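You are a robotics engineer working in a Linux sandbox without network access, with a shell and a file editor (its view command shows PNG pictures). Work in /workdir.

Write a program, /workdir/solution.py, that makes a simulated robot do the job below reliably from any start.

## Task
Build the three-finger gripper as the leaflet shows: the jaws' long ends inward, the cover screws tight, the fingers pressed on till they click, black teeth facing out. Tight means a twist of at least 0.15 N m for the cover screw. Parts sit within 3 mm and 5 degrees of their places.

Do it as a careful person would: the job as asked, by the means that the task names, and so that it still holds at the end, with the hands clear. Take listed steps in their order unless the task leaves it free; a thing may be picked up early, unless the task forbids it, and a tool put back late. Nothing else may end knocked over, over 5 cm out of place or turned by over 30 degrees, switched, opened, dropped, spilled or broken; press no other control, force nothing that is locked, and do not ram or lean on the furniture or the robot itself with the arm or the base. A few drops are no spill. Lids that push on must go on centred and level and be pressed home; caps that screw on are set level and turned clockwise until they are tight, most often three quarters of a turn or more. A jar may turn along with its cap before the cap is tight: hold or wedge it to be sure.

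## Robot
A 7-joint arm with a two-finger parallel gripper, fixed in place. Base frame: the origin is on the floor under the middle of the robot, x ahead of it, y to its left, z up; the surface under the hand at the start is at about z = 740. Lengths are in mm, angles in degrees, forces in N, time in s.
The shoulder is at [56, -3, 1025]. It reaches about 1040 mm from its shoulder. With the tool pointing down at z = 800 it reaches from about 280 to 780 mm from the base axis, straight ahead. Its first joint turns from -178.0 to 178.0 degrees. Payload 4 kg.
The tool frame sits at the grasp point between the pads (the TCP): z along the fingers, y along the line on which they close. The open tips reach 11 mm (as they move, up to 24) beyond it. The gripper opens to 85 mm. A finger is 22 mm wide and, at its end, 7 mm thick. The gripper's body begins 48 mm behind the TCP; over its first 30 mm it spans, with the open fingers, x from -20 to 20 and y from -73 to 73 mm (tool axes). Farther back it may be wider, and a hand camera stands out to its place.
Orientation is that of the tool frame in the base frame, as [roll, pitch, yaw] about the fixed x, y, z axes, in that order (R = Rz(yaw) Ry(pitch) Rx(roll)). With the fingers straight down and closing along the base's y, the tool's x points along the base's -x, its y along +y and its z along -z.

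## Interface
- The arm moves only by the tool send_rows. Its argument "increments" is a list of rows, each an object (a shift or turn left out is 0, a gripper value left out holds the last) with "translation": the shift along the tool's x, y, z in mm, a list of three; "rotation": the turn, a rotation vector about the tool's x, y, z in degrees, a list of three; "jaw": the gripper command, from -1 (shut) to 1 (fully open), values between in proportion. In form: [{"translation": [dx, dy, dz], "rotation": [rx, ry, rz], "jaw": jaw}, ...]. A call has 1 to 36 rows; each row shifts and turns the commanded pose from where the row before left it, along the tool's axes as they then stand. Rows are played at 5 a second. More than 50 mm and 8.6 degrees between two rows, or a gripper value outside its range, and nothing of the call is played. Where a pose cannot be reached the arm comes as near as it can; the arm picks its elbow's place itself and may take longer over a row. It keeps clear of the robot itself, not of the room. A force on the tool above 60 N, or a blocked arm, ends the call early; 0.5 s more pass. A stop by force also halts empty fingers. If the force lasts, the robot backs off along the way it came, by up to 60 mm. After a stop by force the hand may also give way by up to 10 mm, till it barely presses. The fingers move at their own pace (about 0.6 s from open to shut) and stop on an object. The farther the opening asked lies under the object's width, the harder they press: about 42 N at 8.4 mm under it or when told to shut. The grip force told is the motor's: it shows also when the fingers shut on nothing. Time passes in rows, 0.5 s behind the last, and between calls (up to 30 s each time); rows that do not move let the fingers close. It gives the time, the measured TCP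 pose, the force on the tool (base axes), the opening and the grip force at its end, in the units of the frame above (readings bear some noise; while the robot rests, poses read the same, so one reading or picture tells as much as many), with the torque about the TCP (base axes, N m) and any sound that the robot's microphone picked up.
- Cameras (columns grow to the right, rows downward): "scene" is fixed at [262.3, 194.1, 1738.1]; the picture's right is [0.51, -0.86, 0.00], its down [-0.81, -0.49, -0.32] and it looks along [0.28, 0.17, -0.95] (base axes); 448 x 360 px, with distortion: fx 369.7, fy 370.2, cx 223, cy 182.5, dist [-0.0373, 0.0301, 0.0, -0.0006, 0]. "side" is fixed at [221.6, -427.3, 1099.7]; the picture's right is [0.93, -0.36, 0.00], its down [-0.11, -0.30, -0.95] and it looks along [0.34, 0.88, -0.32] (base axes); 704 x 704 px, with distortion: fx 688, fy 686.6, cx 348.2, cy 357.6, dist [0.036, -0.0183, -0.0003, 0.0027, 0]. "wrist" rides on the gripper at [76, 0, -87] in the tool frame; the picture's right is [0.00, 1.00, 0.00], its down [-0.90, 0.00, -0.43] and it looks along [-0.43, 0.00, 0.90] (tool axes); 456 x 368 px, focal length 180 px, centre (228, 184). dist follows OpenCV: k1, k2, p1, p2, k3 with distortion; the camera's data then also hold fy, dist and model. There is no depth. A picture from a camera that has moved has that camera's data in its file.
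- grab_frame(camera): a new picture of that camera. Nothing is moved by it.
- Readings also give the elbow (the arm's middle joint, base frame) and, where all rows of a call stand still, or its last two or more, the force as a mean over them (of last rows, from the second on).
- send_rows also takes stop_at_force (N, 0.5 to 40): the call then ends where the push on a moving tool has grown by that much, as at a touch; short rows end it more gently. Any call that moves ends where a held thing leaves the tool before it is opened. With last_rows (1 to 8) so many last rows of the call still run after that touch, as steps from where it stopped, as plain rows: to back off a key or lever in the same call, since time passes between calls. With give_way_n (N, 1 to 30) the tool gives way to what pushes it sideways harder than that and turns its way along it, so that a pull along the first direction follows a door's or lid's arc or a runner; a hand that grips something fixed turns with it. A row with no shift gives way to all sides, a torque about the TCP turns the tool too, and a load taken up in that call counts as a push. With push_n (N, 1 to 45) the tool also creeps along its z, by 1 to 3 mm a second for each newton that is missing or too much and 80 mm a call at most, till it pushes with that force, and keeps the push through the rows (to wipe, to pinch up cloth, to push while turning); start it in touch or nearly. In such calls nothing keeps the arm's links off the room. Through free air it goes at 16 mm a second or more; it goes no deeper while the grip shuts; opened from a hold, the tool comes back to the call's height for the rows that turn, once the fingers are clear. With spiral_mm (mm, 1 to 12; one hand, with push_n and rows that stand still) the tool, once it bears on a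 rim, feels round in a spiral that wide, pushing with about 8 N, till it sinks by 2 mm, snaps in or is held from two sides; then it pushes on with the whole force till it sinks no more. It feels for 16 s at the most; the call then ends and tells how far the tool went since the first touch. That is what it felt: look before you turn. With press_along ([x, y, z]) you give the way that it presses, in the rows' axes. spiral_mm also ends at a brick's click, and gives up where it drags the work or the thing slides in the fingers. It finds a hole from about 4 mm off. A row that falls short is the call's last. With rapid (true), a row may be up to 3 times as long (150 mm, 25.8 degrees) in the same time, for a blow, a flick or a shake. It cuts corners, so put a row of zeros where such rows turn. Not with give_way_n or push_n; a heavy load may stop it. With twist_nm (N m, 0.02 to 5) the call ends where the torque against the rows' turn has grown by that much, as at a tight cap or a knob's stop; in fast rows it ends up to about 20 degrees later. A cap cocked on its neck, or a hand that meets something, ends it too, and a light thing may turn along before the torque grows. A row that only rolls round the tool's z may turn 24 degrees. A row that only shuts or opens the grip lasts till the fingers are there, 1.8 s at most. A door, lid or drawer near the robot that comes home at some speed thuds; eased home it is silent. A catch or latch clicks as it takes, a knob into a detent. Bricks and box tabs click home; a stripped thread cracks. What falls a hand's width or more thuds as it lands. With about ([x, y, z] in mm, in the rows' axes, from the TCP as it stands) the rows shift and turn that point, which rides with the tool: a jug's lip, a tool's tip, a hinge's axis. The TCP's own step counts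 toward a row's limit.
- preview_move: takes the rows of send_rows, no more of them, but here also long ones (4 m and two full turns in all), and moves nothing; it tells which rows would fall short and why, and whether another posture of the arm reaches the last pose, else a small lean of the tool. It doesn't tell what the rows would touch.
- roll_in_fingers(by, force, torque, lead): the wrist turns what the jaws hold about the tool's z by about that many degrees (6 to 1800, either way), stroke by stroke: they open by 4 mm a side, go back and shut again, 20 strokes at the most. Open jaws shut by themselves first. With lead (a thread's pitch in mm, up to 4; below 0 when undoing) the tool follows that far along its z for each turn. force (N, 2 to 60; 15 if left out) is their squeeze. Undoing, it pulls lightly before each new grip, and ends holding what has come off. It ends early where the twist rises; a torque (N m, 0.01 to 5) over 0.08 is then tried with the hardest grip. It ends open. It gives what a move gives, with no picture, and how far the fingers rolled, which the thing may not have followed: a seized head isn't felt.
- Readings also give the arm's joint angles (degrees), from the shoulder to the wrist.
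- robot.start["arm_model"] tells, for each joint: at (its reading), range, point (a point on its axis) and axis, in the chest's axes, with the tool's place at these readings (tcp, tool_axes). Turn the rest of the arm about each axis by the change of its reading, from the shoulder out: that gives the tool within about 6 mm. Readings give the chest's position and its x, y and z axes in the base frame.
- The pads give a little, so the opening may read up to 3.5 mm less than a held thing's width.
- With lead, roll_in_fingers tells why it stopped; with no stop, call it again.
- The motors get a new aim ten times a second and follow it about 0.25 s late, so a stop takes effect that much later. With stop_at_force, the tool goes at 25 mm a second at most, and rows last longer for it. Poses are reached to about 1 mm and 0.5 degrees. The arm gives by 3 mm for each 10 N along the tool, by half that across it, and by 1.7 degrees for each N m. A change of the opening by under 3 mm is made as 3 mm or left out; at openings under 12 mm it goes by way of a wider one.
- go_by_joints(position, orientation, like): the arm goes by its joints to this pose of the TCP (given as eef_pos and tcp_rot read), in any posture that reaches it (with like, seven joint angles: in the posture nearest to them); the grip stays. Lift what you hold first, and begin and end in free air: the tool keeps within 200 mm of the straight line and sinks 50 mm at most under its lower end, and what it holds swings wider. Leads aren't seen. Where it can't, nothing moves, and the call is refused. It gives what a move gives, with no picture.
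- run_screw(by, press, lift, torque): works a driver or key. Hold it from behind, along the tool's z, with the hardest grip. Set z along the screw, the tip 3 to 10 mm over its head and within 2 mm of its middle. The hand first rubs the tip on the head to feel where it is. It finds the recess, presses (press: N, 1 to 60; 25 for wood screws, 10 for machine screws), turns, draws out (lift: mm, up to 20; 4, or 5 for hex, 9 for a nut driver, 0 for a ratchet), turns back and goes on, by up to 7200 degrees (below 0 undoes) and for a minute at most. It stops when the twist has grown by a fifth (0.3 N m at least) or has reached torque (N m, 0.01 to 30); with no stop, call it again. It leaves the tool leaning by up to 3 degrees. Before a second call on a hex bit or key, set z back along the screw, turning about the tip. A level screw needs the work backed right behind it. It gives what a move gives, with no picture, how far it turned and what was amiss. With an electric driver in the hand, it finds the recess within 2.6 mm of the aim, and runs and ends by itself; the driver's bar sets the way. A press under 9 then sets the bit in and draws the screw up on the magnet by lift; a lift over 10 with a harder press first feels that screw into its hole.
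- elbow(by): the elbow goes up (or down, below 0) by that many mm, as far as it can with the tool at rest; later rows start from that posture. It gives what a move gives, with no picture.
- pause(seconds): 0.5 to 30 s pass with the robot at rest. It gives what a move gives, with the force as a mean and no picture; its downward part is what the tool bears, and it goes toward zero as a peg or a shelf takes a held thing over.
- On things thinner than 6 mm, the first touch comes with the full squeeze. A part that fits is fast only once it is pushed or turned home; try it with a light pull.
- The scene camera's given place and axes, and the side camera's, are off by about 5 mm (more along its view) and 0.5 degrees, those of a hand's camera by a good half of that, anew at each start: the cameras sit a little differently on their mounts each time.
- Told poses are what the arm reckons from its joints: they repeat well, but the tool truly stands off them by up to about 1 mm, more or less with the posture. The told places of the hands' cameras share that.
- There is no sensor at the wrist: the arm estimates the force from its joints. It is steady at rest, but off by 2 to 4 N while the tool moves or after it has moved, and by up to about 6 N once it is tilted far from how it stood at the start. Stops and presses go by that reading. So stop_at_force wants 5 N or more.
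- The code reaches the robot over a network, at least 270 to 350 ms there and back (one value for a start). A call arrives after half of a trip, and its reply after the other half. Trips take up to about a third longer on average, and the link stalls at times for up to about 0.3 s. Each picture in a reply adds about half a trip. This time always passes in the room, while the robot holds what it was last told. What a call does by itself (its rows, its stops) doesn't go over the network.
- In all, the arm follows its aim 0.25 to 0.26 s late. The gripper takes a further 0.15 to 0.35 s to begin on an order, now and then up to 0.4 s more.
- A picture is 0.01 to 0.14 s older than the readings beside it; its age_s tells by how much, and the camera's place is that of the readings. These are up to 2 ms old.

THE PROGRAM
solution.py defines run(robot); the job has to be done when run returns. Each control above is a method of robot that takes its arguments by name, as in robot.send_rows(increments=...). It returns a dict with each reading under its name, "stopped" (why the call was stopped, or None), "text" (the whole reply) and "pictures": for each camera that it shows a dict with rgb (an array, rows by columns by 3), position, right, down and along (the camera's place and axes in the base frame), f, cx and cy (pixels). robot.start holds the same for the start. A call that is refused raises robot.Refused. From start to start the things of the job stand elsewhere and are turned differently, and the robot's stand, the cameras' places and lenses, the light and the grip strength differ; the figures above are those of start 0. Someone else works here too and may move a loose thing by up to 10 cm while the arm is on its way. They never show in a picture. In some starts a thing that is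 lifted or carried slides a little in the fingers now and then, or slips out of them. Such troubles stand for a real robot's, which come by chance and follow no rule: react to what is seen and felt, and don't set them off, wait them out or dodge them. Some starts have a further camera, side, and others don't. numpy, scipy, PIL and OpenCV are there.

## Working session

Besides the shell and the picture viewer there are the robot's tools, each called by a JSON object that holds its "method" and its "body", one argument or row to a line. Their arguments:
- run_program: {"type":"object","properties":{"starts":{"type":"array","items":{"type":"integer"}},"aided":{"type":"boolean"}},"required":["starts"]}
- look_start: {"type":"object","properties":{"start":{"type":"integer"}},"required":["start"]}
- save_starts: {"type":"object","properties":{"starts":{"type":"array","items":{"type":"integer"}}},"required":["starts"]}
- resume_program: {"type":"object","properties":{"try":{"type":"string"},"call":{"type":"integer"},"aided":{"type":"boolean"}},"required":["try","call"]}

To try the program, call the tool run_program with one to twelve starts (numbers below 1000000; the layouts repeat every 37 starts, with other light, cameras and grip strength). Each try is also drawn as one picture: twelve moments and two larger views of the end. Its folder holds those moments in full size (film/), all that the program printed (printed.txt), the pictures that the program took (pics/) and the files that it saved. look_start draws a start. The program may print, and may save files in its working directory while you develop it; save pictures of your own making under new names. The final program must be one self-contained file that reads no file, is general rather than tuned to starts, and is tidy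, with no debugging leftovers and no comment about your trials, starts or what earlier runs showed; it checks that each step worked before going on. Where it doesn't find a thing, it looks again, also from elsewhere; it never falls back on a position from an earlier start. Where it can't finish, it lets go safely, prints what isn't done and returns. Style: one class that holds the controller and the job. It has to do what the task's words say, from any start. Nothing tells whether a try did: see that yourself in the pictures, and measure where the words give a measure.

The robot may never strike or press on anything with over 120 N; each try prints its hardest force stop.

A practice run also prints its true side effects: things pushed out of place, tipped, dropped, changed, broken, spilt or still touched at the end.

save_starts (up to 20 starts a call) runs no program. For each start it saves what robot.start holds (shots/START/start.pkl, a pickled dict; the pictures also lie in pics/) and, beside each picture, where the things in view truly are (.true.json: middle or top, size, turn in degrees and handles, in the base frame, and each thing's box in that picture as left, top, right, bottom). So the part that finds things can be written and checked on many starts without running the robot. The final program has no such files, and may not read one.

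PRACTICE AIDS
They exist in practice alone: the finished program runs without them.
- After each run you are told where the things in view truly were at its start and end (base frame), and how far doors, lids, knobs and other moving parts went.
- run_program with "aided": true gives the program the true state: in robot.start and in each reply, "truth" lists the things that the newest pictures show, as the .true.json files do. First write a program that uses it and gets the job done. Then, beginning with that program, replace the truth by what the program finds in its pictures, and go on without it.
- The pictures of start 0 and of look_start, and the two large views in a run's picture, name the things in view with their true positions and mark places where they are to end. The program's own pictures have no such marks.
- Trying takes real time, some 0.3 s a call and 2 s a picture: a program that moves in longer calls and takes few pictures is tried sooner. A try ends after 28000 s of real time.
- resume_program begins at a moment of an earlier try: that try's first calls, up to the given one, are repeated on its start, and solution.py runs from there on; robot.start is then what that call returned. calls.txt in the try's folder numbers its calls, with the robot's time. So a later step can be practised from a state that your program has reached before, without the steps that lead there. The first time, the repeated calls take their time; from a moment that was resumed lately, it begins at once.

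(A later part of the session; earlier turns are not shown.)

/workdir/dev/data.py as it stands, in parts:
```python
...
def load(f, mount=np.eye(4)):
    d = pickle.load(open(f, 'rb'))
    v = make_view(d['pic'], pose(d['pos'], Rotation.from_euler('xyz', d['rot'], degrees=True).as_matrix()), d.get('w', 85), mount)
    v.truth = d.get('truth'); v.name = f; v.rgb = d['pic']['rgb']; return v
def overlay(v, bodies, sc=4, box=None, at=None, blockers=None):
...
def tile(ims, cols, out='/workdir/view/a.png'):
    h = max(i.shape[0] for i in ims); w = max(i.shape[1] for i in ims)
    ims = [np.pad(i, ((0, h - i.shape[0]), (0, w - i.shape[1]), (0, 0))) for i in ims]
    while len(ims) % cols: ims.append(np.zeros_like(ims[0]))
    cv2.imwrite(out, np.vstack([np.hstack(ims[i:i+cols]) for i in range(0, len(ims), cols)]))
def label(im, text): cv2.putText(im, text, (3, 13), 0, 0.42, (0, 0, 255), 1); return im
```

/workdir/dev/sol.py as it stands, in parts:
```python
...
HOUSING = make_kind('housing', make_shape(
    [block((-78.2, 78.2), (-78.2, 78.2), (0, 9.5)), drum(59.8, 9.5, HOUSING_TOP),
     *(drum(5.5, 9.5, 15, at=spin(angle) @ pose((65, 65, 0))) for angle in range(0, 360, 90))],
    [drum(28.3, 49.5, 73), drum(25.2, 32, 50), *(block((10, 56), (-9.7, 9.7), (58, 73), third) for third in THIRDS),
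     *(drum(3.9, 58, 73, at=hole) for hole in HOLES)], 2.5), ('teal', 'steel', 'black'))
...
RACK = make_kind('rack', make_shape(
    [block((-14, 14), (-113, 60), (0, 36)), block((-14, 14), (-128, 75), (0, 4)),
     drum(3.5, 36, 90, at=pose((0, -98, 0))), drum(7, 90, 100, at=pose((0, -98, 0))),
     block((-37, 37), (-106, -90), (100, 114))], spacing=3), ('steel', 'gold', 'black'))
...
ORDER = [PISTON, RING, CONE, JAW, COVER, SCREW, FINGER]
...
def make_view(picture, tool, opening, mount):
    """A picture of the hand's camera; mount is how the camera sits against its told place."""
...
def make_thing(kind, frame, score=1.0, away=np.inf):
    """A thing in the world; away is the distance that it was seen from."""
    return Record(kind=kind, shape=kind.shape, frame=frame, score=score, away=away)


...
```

View /workdir/runs/016_start4/film.png

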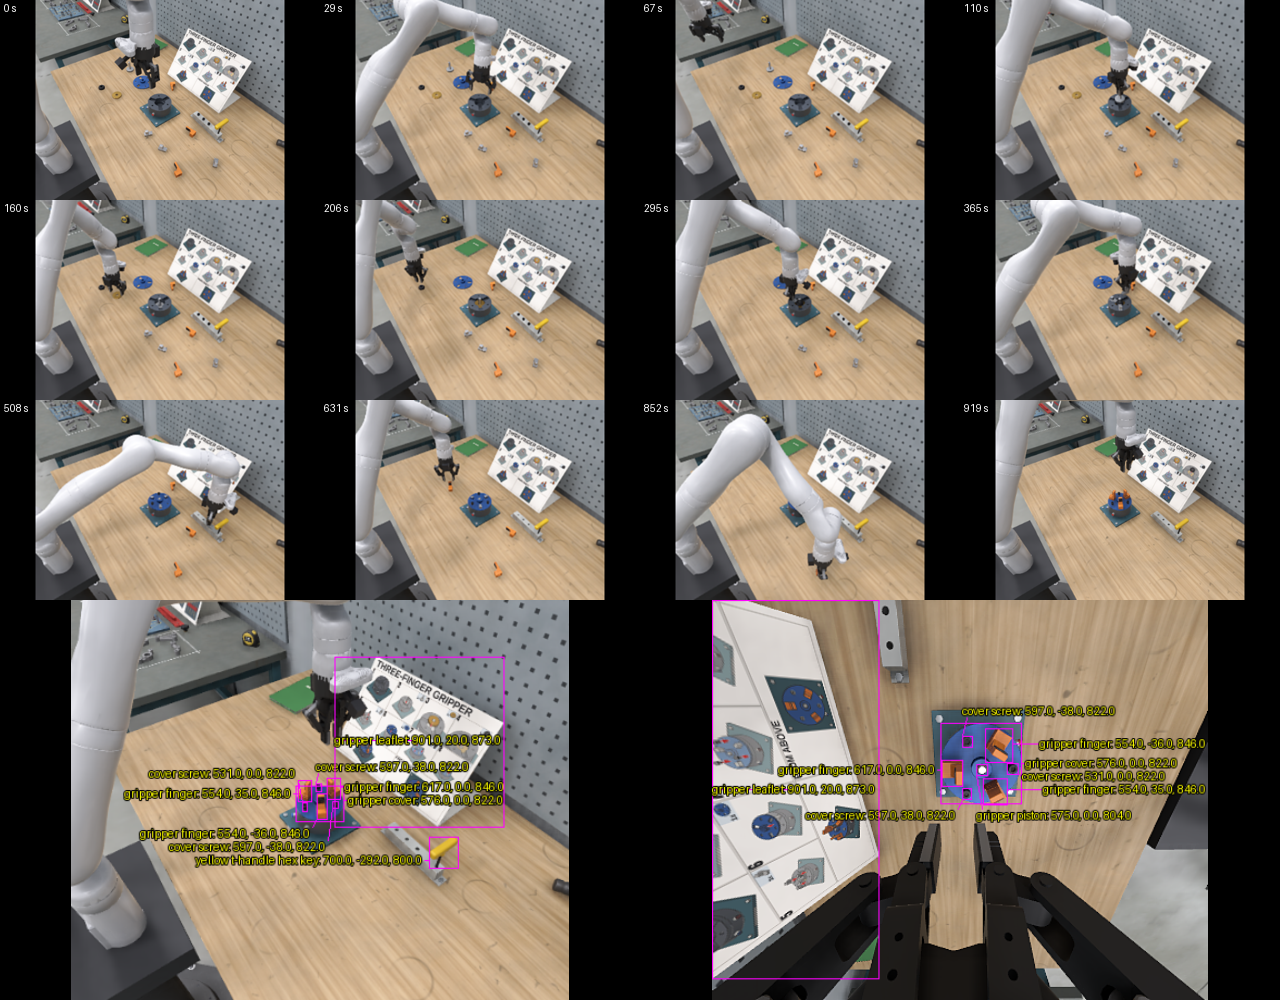

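```bash
cd /workdir && grep -A9 'PICK gland' runs/016_start4/log.txt | head -11 | cut -c1-170; echo; grep -A17 'INSERT finger' runs/016_start4/log.txt | grep -v 'look' | cut -c1-230 | head -36; grep -n -i 'click' runs/016_start4/calls.txt | head -3; for s in 0 10 19; do echo == $s; grep -B4 'slipped' runs/016_start$s/log.txt | cut -c1-200; done
```

```text
PICK gland ring@[442.2 238.1 744. ] y0 tilt0 score 0.81 final True price 1.9 w55/67/67 pick [ 28.3 502.3 764.4   1.7  -0.    0. ] place [  0.1 575.  834.3   0.   -0.    0
   #61 t141 send5 {'stop_at_force': 16} [442.  237.1 777.8] [ 1.8 -0.1  0. ] F [1.4 0.6 0.2] w 66.8 q [ -3. 105.  35.  -5.]  
   #62 t143 send4 {'stop_at_force': 12} [442.7 238.5 768.3] [ 1.7 -0.   0. ] F [ 1.1  1.5 -0.6] w 66.8 q [ -3. 105.  33.  -5.]  
   #63 t144 send4 {'stop_at_force': 9.5} [442.  238.3 764.5] [ 1.7 -0.   0. ] F [ 0.2 -0.6 -0.2] w 66.8 q [ -3. 105.  33.  -5.]  
   #64 t147 send2  [442.4 240.3 769.8] [ 1.6 -0.  -0.1] F [ 0.7 -0.3 -0.1] w 45.2 q [ -3. 105.  34.  -5.] stopped in row 2: the held thing left the tool; the commanded po
   #65 t148 send2  [442.3 240.1 769.9] [ 1.6 -0.  -0.1] F [ 0.7 -0.2 -0.1] w 67.2 q [ -3. 105.  34.  -5.]  {'mean force': [0.68, -0.19, -0.07]}
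PRINT Setback: the fingers did not close on the gland ring.
RECOVER
   #66 t150 send3  [442.8 240.4 799. ] [ 1.6 -0.  -0.1] F [ 1.1 -0.1  0. ] w 67.2 q [ -3. 104.  38.  -5.]  
   #67 t153 send4  [442.1 237.6 809.1] [ 1.8 -0.  -0.1] F [ 0.8  1.3 -0.1] w 67.2 q [ -3. 104.  39.  -4.]  {'mean force': [0.63, 1.19, -0.05]}
--

INSERT finger [554.   36.9 818. ] tool [554.9  35.2 845.8]
   #325 t653 send21  [555.   36.  876.1] [-63.8   0.7  -0.4] F [1.2 1.6 0.1] w 22.0 q [ 44.  92.  60. -38.]  
   #326 t655 elbo0 {'by': 300} [554.9  35.9 876.4] [-63.8   0.7  -0.3] F [0.7 0.6 0.7] w 22.0 q [ 15.  91.  55. -56.]  {'out of reach, approached as far as the arm can': 'row 1'}
   #327 t656 send1  [554.7  36.  876. ] [-63.8   0.7  -0.4] F [0.7 0.7 0.6] w 22.0 q [ 15.  91.  55. -56.]  {'mean force': [0.69, 0.67, 0.65]}
  grip sup 0.61 shift [ 0.2  0.4 -0.2] turn [ 0.1 -0.6  0. ] finger@[553.6  37.1 876.4] y120 tilt1 true [554.0, 37.0, 876.0] y120.0 tilt1 err[-0.4  0.1  0.4]
  refit housing [-0.  -0.4 -0.   0. ] sup 0.80 len 396
   #329 t658 send4 {'stop_at_force': 12} [554.5  35.3 865.3] [-63.6   1.6   0.1] F [ 0.2  1.6 -1. ] w 22.0 q [ 15.  93.  52. -56.]  
   #330 t660 send4 {'stop_at_force': 9.5} [555.7  36.  861.7] [-63.7   1.2  -0.1] F [1.  0.9 0.2] w 22.0 q [ 15.  92.  52. -56.]  
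   #331 t662 send8 {'stop_at_force': 7} [554.8  35.4 858.4] [-63.7   1.2  -0.2] F [1.8 0.2 0.2] w 22.0 q [ 15.  93.  52. -56.] stopped in row 7: the force on the tool changed by as much as was asked; the commanded pose now lies on
   #332 t680 send8 {'push_n': 10, 'spiral_mm': 4} [555.   33.2 847.7] [-63.    0.6   0.3] F [0.8 8.7 6.6] w 22.0 q [ 14.  94.  50. -54.]  {'mean force': [0.12, 0.81, 7.66], 'the tool went since the first touch': [-0.6, -2.2, 0.0]}
   #333 t683 send8 {'push_n': 32} [556.   32.5 842.1] [-63.    0.7   0.3] F [-4.   5.8 32. ] w 22.0 q [ 14.  94.  49. -54.]  {'mean force': [-2.74, 6.19, 25.87], 'heard': 'snap'}
   #334 t685 send4  [556.   32.6 842.2] [-63.    0.7   0.3] F [ 0.   5.7 18.8] w 22.0 q [ 14.  94.  49. -54.]  
   #335 t687 send2  [556.1  32.4 842.2] [-63.    0.6   0.2] F [1.5 0.4 0.4] w 34.4 q [ 14.  94.  49. -54.]  {'mean force': [1.64, 0.62, 0.19]}
   #336 t689 send6  [553.   27.7 857.7] [-62.5   1.2  -0.1] F [ 1.8  0.1 -0.6] w 34.4 q [ 15.  93.  51. -55.]  
   #337 t691 send5  [553.8  27.5 911.9] [-62.4   1.2  -0.1] F [0.5 0.6 0.2] w 34.4 q [ 16.  89.  59. -56.]  
   #338 t697 send14  [ 610.9 -198.2  816.6] [-60.7  33.   -0.2] F [-0.2  2.1  1.3] w 34.4 q [ 38.  92.  33. -77.]  
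   #339 t699 elbo0 {'by': 300} [ 611.  -198.1  816.7] [-60.7  33.   -0.2] F [0.  1.3 1.7] w 34.4 q [  16.   91.   38. -100.]  {'out of reach, approached as far as the arm can': 'row 1'}
--
INSERT finger [554.1 -35.9 818. ] tool [554.2 -34.5 846.1]
   #371 t766 send25  [554.7 -35.6 876.7] [63.8  0.8  0.3] F [ 0.7  1.1 -0.3] w 22.0 q [-39.  90.  59.  42.]  {'mean force': [1.02, 1.11, -0.52]}
   #372 t768 elbo0 {'by': 300} [554.7 -35.8 877. ] [63.7  0.8  0.2] F [ 1.6  1.2 -0.7] w 22.0 q [-6. 91. 54. 62.]  {'out of reach, approached as far as the arm can': 'row 1'}
   #373 t769 send1  [554.7 -35.7 876.8] [63.7  0.8  0.3] F [ 1.7  1.1 -0.7] w 22.0 q [-6. 91. 54. 62.]  {'mean force': [1.64, 1.13, -0.73]}
  grip sup 0.64 shift [-0.1 -0.6 -1.7] turn [-0.1 -1.6 -0.2] finger@[554.2 -36.5 878.5] y-120 tilt1 true [554.0, -38.0, 876.0] y-120.0 tilt1 err[0.2 1.5 2.5]
  refit housing [-0.1 -0.1 -0.  -0. ] sup 0.79 len 434
   #375 t772 send2 {'stop_at_force': 16} [554.7 -35.4 874.8] [63.7  1.8  0.2] F [1.6 0.1 0.4] w 22.0 q [-6. 92. 53. 63.]  
   #376 t773 send4 {'stop_at_force': 12} [554.3 -34.8 864. ] [63.6  2.3 -0.3] F [1.7 0.4 0.4] w 22.0 q [-6. 93. 50. 63.]  
   #377 t775 send4 {'stop_at_force': 9.5} [554.2 -34.9 860.5] [63.6  1.8  0.2] F [ 1.  -0.4  0.8] w 22.0 q [-6. 93. 51. 63.]  
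   #378 t777 send8 {'stop_at_force': 7} [554.7 -35.6 851.3] [63.7  2.4  0.1] F [1.  0.2 0.8] w 22.0 q [-6. 93. 49. 63.]  
   #379 t779 send5 {'stop_at_force': 7} [555.5 -35.1 848.2] [63.6  1.8  0.2] F [1.5 0.3 1.2] w 22.0 q [-6. 93. 49. 63.] stopped in row 5: the force on the tool changed by as much as was asked; the commanded pose now lies on the ro
   #380 t782 send8 {'push_n': 32} [555.8 -34.3 842.2] [63.6  1.9 -0.1] F [-8.   1.9 32.1] w 22.0 q [-6. 94. 48. 62.]  {'mean force': [-6.16, 1.43, 24.21], 'heard': 'snap'}
   #381 t783 send4  [555.7 -34.4 842.2] [63.6  1.9 -0.1] F [-5.6  2.9 18.7] w 22.0 q [-6. 94. 48. 62.]  
   #382 t786 send2  [555.5 -34.4 842.2] [63.6  1.9 -0.1] F [0.6 0.4 0.8] w 34.4 q [-6. 94. 48. 62.]  {'mean force': [0.53, 0.42, 0.98]}
   #383 t788 send6  [556.3 -34.9 858.5] [63.7  1.9 -0.1] F [ 0.7  0.7 -0.6] w 34.4 q [-6. 93. 50. 62.]  
   #384 t789 send5  [555.9 -35.3 911.8] [63.7  1.9 -0.1] F [-0.3  0.6 -0.3] w 34.4 q [-7. 89. 58. 63.]  
   #385 t795 send16  [ 439.1 -308.1  815.7] [114.  -43.    0.2] F [0.2 2.5 0.6] w 34.0 q [ 22. 110.  36.  47.]  {'mean force': [0.09, 2.04, 0.57]}
--
== 0
  look 21
  grip sup 0.49 shift [-0.1  0.2  0. ] turn [ 0.  -0.1  0. ] cone@[338.2 465.2 747.1] y-90 tilt0 true [338.0, 465.0, 747.0] y-1.0 tilt0 err[0.2 0.2 0.1]
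INSERT cone [574.7 299.9 810. ] tool [574.2 299.8 837.2]
   #114 t229 send19  [360.9 455.4 809.9] [32.9  0.3  0.2] F [-1.3  0.3  0.3] w 28.1 q [-4. 83. 51. 26.] stopped in row 5: the held thing left the tool; the commanded pose is now the measured one {'sto
PRINT Setback: the part slipped out of the fingers.
== 10
  look 15
  grip sup 0.60 shift [-0.4  0.1  0. ] turn [ 0.   0.6 -0. ] gland ring@[398.2 318.6 744.4] y-150 tilt1 true [398.0, 318.0, 744.0] y-144.0 tilt0 err[0.2 0.6 0.4]
INSERT gland ring [574.7 200.1 810. ] tool [575.  200.3 834.9]
   #66 t148 send16  [398.4 319.  793.7] [-8.5  0.4 -0.3] F [ 1.  -0.4 -0.7] w 44.7 q [-14. 102.  39. -26.] stopped in row 3: the held thing left the tool; the commanded pose is now the measured one {'
PRINT Setback: the part slipped out of the fingers.
--
RECOVER
   #248 t501 send3  [573.8 197.5 884.4] [41.1  0.5  0.1] F [ 1.2 -1.3 -2.6] w 30.0 q [-18.  78.  62.  30.]  
   #249 t505 send14  [407.6 364.  818.8] [41.1  0.5  0. ] F [ 0.7 -1.2 -3.1] w 30.0 q [-22.  92.  48.  21.]  {'mean force': [0.63, -1.1, -2.82]}
   #250 t506 send6 {'stop_at_force': 13} [408.2 364.3 794.3] [41.3  0.5  0. ] F [ 1.  -0.1  0. ] w 20.4 q [-21.  93.  45.  20.] stopped in row 4: the held thing left the tool; the commanded pose is no
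PRINT Setback: the part slipped out of the fingers.
--
  look 43
  grip sup 0.75 shift [-0.   0.3  0.1] turn [-0.2 -0.3  0. ] cover@[408.8 367.8 750.3] y-126 tilt0 true [409.0, 367.0, 750.0] y144.0 tilt0 err[-0.2  0.8  0.3]
INSERT cover [574.7 200.1 812. ] tool [572.4 196.5 845.1]
   #267 t532 send16  [435.3 343.6 819.5] [16.5  0.1  0.4] F [ 0.9 -0.3 -0.3] w 19.9 q [-15.  91.  48.   2.] stopped in row 5: the held thing left the tool; the commanded pose is now the measured one {
PRINT Setback: the part slipped out of the fingers.
== 19
  look 15
  grip sup 0.48 shift [-0.1 -0.5  0.1] turn [0.  0.5 0. ] gland ring@[412.7 212.6 744. ] y-150 tilt0 true [412.0, 212.0, 744.0] y-79.0 tilt0 err[0.7 0.6 0. ]
INSERT gland ring [574.8 200.7 810. ] tool [575.1 200.3 834.3]
   #65 t142 send14  [434.2 213.  816.8] [ 2.  -0.2 -0.1] F [-0.8 -0.2  0.4] w 45.6 q [ -8. 107.  39.  -9.] stopped in row 5: the held thing left the tool; the commanded pose is now the measured one {'
PRINT Setback: the part slipped out of the fingers.
--
  look 18
  grip sup 0.49 shift [ 0.  -0.7  0.1] turn [-0.   0.4  0. ] gland ring@[412.7 213.9 744.3] y-150 tilt1 true [412.0, 213.0, 744.0] y-81.0 tilt0 err[0.7 0.9 0.3]
INSERT gland ring [574.8 200.7 810. ] tool [574.8 199.9 834.4]
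   #83 t173 send14  [430.7 214.1 812. ] [ 2.  -0.2  0.1] F [-0.3 -1.1 -2.1] w 45.2 q [ -8. 108.  38.  -8.] stopped in row 5: the held thing left the tool; the commanded pose is now the measured one {'
PRINT Setback: the part slipped out of the fingers.
--
  look 27
  grip sup 0.61 shift [ 0.  -0.2  0. ] turn [ 0. -0. -0.] jaw@[437.7 150.4 757.2] y164 tilt0 true [437.0, 150.0, 757.0] y164.0 tilt0 err[0.7 0.4 0.2]
INSERT jaw [554.  164.2 798. ] tool [554.1 164.  839.7]
   #156 t304 send15  [440.4 153.9 827.7] [-29.6   0.2   0.3] F [ 0.2 -1.3 -1. ] w 2.3 q [  2. 111.  38. -30.] stopped in row 4: the held thing left the tool; the commanded pose is now the measured one
PRINT Setback: the part slipped out of the fingers.
```

```bash
cd /workdir && grep -A12 'INSERT cover' runs/016_start10/log.txt | grep -v 'look' | cut -c1-250 | grep -v elbo | head -50; sed -n '331,337p' runs/016_start4/calls.txt | cut -c1-600; grep -E 'PICK jaw|INSERT jaw' -A0 runs/016_start10/log.txt | cut -c1-100; grep -B7 'did not close' runs/016_start0/log.txt | cut -c1-220
```

```text
INSERT cover [574.7 200.1 812. ] tool [572.4 196.4 845.5]
   #210 t407 send16  [572.7 196.6 881.2] [41.1  0.2  0.2] F [ 0.7 -0.2 -1.3] w 29.6 q [-20.  78.  62.  28.]  {'mean force': [0.91, -0.24, -1.68]}
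   #211 t408 send1  [572.6 196.7 881.2] [41.   0.2  0.2] F [ 0.8 -0.3 -1.3] w 29.6 q [-20.  78.  62.  28.]  {'mean force': [0.81, -0.28, -1.32]}
  grip sup 0.70 shift [-0.3 -0.2  0.1] turn [ 0.  -0.2  0. ] cover@[574.5 200.3 857.5] y-120 tilt0 true [575.0, 200.0, 858.0] y114.0 tilt0 err[-0.5  0.3 -0.5]
  refit housing [-0.2  0.1 -0.  -0.1] sup 0.64 len 545
   #213 t410 send3 {'stop_at_force': 12} [572.1 196.3 877. ] [41.1  0.8 -0.2] F [ 1.6  0.6 -2. ] w 29.6 q [-20.  79.  60.  28.]  
   #214 t412 send4 {'stop_at_force': 9.5} [572.3 196.3 871.5] [41.1  0.1  0.2] F [ 0.6  0.1 -1.7] w 29.6 q [-20.  79.  61.  28.]  
   #215 t414 send7 {'stop_at_force': 7} [573.  196.4 865.3] [41.2  0.7 -0.2] F [ 0.5 -0.6  1.7] w 29.6 q [-19.  80.  59.  28.]  
   #216 t416 send10 {'stop_at_force': 7} [572.7 196.2 865.2] [41.2  0.7 -0.2] F [-0.8 -1.2  1.2] w 29.6 q [-19.  80.  59.  28.] stopped in row 4: the force on the tool changed by as much as was asked; the commanded pose now lies on the row's line, as
   #217 t433 send8 {'push_n': 10, 'spiral_mm': 4} [572.8 196.7 864.6] [40.6  0.6 -0.2] F [-1.3 -1.6  6.5] w 29.6 q [-19.  80.  59.  28.]  {'mean force': [0.67, 0.2, 5.76], 'the tool went since the first touch': [-0.2, 0.4, -0.8]}
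PRINT Setback: the cover does not go home.
RECOVER
--
INSERT cover [574.7 200.1 812. ] tool [572.7 196.7 845.6]
   #240 t474 send16  [571.3 196.  883. ] [40.9  0.3 -0.1] F [ 0.4  0.3 -1.5] w 30.0 q [-18.  78.  62.  29.]  {'mean force': [0.67, 0.16, -1.72]}
   #241 t474 send1  [571.4 196.1 883.2] [40.9  0.4 -0.1] F [ 0.4  0.3 -1.6] w 30.0 q [-18.  78.  62.  29.]  {'mean force': [0.47, 0.32, -1.48]}
  grip sup 0.68 shift [ 0.1  0.  -0.2] turn [-0.1 -0.1 -0. ] cover@[573.5 199.4 859.8] y-120 tilt0 true [573.0, 199.0, 860.0] y120.0 tilt1 err[ 0.5  0.4 -0.2]
  refit housing [-0.1  0.1 -0.  -0. ] sup 0.65 len 553
   #243 t477 send3 {'stop_at_force': 12} [572.2 196.4 875.5] [41.   0.6  0.4] F [ 0.5 -0.4 -1.4] w 30.0 q [-18.  79.  61.  29.]  
   #244 t478 send4 {'stop_at_force': 9.5} [572.9 196.9 873.1] [40.9  0.6  0.3] F [ 0.6 -0.4 -1. ] w 30.0 q [-18.  79.  60.  29.]  
   #245 t481 send8 {'stop_at_force': 7} [573.6 196.7 865.4] [41.5  0.7  0.4] F [0.2 0.7 4.1] w 30.0 q [-18.  79.  59.  30.]  
   #246 t482 send10 {'stop_at_force': 7} [573.6 196.6 865.4] [41.4  0.8  0.2] F [ 0.  -0.4  1.5] w 30.0 q [-18.  80.  59.  29.] stopped in row 3: the force on the tool changed by as much as was asked; the commanded pose now lies on the row's line, as
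   #247 t500 send8 {'push_n': 10, 'spiral_mm': 4} [573.9 197.7 864.7] [41.6  0.7 -0. ] F [-2.2 -1.5  8.2] w 30.0 q [-18.  79.  59.  30.]  {'mean force': [0.05, 0.4, 6.31], 'the tool went since the first touch': [0.4, 0.9, -0.8]}
PRINT Setback: the cover does not go home.
RECOVER
--
INSERT cover [574.7 200.1 812. ] tool [572.4 196.5 845.1]
   #267 t532 send16  [435.3 343.6 819.5] [16.5  0.1  0.4] F [ 0.9 -0.3 -0.3] w 19.9 q [-15.  91.  48.   2.] stopped in row 5: the held thing left the tool; the commanded pose is now the measured one {'stopped in row 5': 'the held thing left the tool;
PRINT Setback: the part slipped out of the fingers.
RECOVER
   #268 t534 send3  [435.3 343.5 844.9] [16.5  0.1  0.4] F [ 0.9 -0.5  0.5] w 19.9 q [-16.  90.  52.   2.]  
SEARCH cover
   #269 t536 send2  [435.2 343.7 844.8] [16.5  0.1  0.4] F [ 0.9 -0.5  0.5] w 85.3 q [-16.  90.  52.   2.]  {'mean force': [0.92, -0.52, 0.59]}
   #270 t538 send7  [446.1 351.8 931.2] [ 0.  11.9 -0.2] F [1.  0.5 0.5] w 85.3 q [-12.  94.  47. -12.]  {'mean force': [1.18, 0.16, 0.81]}
   #271 t539 send1  [446.2 351.8 931. ] [ 0.  11.9 -0.2] F [1.  0.5 0.5] w 85.3 q [-12.  94.  47. -12.]  {'mean force': [1.03, 0.53, 0.52]}
  refit screw [0. 0. 0. 0.] sup 0.00 len 0
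  refit screw [0. 0. 0. 0.] sup 0.00 len 0
  refit screw [0. 0. 0. 0.] sup 0.00 len 0
--
INSERT cover [574.7 200.1 812. ] tool [572.1 196.2 844.8]
   #284 t561 send16  [571.1 195.4 882.3] [41.6  0.1 -0. ] F [-0.4 -0.1 -1.6] w 30.0 q [-18.  78.  62.  30.]  {'mean force': [-0.02, 0.03, -1.75]}
   #285 t562 send1  [571.1 195.5 882.5] [41.6  0.1 -0. ] F [-0.4 -0.1 -1.5] w 30.0 q [-18.  78.  62.  30.]  {'mean force': [-0.38, -0.03, -1.44]}
  grip sup 0.74 shift [-0.  -0.2  0.4] turn [-0.  -0.1  0.1] cover@[573.6 199.4 859.3] y-120 tilt0 true [573.0, 199.0, 859.0] y150.0 tilt1 err[0.6 0.4 0.3]
  refit housing [-0.   0.1 -0.  -0. ] sup 0.69 len 549
   #287 t564 send3 {'stop_at_force': 12} [572.6 196.3 876. ] [42.1  0.1 -0. ] F [ 1.2 -1.2 -1.9] w 30.0 q [-18.  78.  61.  30.]  
   #288 t566 send4 {'stop_at_force': 9.5} [571.5 196.  872.2] [41.6  0.6  0.2] F [-0.2  0.  -1. ] w 30.0 q [-18.  79.  60.  30.]  
   #289 t568 send8 {'stop_at_force': 7} [573.1 196.1 862.8] [42.1  0.1  0.4] F [ 1.1  0.5 -0.8] w 30.0 q [-18.  79.  60.  30.]  
   #290 t571 send9 {'stop_at_force': 7} [572.1 196.4 845. ] [42.1  0.3  0.3] F [ 1.3 -0.2  2.9] w 30.0 q [-17.  80.  57.  30.]  
   #291 t572 send2  [572.  195.9 843.1] [42.1  0.3  0.3] F [ 0.  -1.3  0.6] w 42.4 q [-17.  81.  56.  30.]  {'mean force': [0.19, -1.04, 1.39]}
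   #292 t574 send6  [571.5 196.1 868.1] [42.1  0.3  0.2] F [ 0.7 -0.4 -1.8] w 42.4 q [-18.  79.  60.  30.]  
331 662.5 s send_rows
332 680.5 s send_rows
333 683.0 s send_rows
334 684.6 s send_rows
335 686.7 s send_rows
336 688.8 s send_rows
337 690.6 s send_rows
PICK jaw@[640.1 100.7 757. ] y-121 tilt0 score 0.89 final True price 0.2 w12/24/24 pick [  8.5 643.7
--
INSERT jaw [553.7 163.7 798. ] tool [554.3 165.  839.3]
--
PICK jaw@[695.3 250.8 757. ] y-119 tilt0 score 0.90 final True price 0.7 w12/24/24 pick [ 19.5 734.2
--
INSERT jaw [553.6 236.4 798. ] tool [553.8 236.6 840.2]
--
PICK jaw@[637.3 -46.4 757. ] y35 tilt0 score 0.86 final True price 2.3 w16/28/28 pick [ -3.8 644.1 7
--
INSERT jaw [616.7 200.1 798. ] tool [616.7 199.4 843.2]
   #152 t297 send4  [462.6 218.3 826.5] [64.3 -0.   0.4] F [-2.1  0.5 -0.8] w 24.0 q [ -8. 101.  43.  55.]  {'mean force': [-2.01, 0.53, -0.75]}
PICK jaw@[462.  225.4 757. ] y-91 tilt0 score 0.84 final True price 0.2 w12/24/24 pick [ 25.3 511.1 781.8  64.1  -0.    0. ] place [ 25.4 613.3 839.9  34.6  -0.    0. ] true [462.0, 225.0, 757.0] y-91.0 tilt0 err[0.  0.4
   #153 t300 send5 {'stop_at_force': 16} [460.9 218.5 796.1] [64.1 -0.2 -0.3] F [-1.5 -0.9  0.1] w 24.0 q [ -7. 103.  38.  54.]  
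   #154 t301 send4 {'stop_at_force': 12} [462.4 218.7 785.4] [63.9  0.1 -0. ] F [-0.8  0.5  0.9] w 24.0 q [ -7. 103.  37.  54.]  
   #155 t303 send4 {'stop_at_force': 9.5} [461.7 218.5 782.1] [64.4  0.1 -0. ] F [-1.4  0.   0.2] w 24.0 q [ -7. 103.  36.  54.]  
   #156 t304 send2  [461.7 218.6 782.1] [64.4  0.1 -0. ] F [-1.4  0.   0.2] w 2.0 q [ -7. 103.  36.  54.]  {'mean force': [-1.42, 0.0, 0.24]}
   #157 t306 send2  [461.7 218.6 782.2] [64.4  0.1 -0. ] F [-1.4  0.   0.2] w 24.0 q [ -7. 103.  36.  54.]  {'mean force': [-1.42, -0.01, 0.25]}
PRINT Setback: the fingers did not close on the jaw.
```

```bash
cd /workdir && cat > dev/sv.py <<'EOF'
"""sv.py cols scale [c<box>] run:shot ... : saved looks with the beliefs drawn in"""
from data import *
KN={k.name:k for k in ORDER+[HOUSING,RACK]}
def loadv(f):
    d=pickle.load(open(f,'rb')); v=make_view(d['pic'],d['tool'],d['w'],d['mount']); v.rgb=d['pic']['rgb']; v.d=d
    for k in ('fixed','loose','racked','seated'): setattr(v,k,[make_thing(KN[n],F) for n,F in d[k]])
    v.held=[make_thing(KN[d['held'][0]],d['tool']@d['held'][1])] if d['held'] else []; v.truth=d['truth']; return v
def path_of(a):
    r,n=a.split(':'); r,s=r.split('/'); return f'/workdir/runs/{int(r):03d}_start{s}/v{int(n):03d}.pkl'
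if __name__=='__main__':
    ims=[]; box=None; plain=False; sc=float(sys.argv[2])
    for a in sys.argv[3:]:
        if a[0]=='c': box=int(a[1:]); continue
        if a=='plain': plain=True; continue
        v=loadv(path_of(a)); B=[] if plain else v.held+v.fixed+v.loose+v.racked+v.seated
        im=overlay(v,B,3)
        if box: im=im[3*max(0,190-box//2):3*(190+box//2),3*(228-box//2):3*(228+box//2)]
        ims.append(label(cv2.resize(im,None,fx=sc/3,fy=sc/3,interpolation=cv2.INTER_AREA),a))
    tile(ims,int(sys.argv[1]))
EOF
cd dev && OMP_NUM_THREADS=1 python3 sv.py 4 1 plain 16/19:{6,7,8,9,10} 16/19:{40,41,42}
```

```text
(no output)
```

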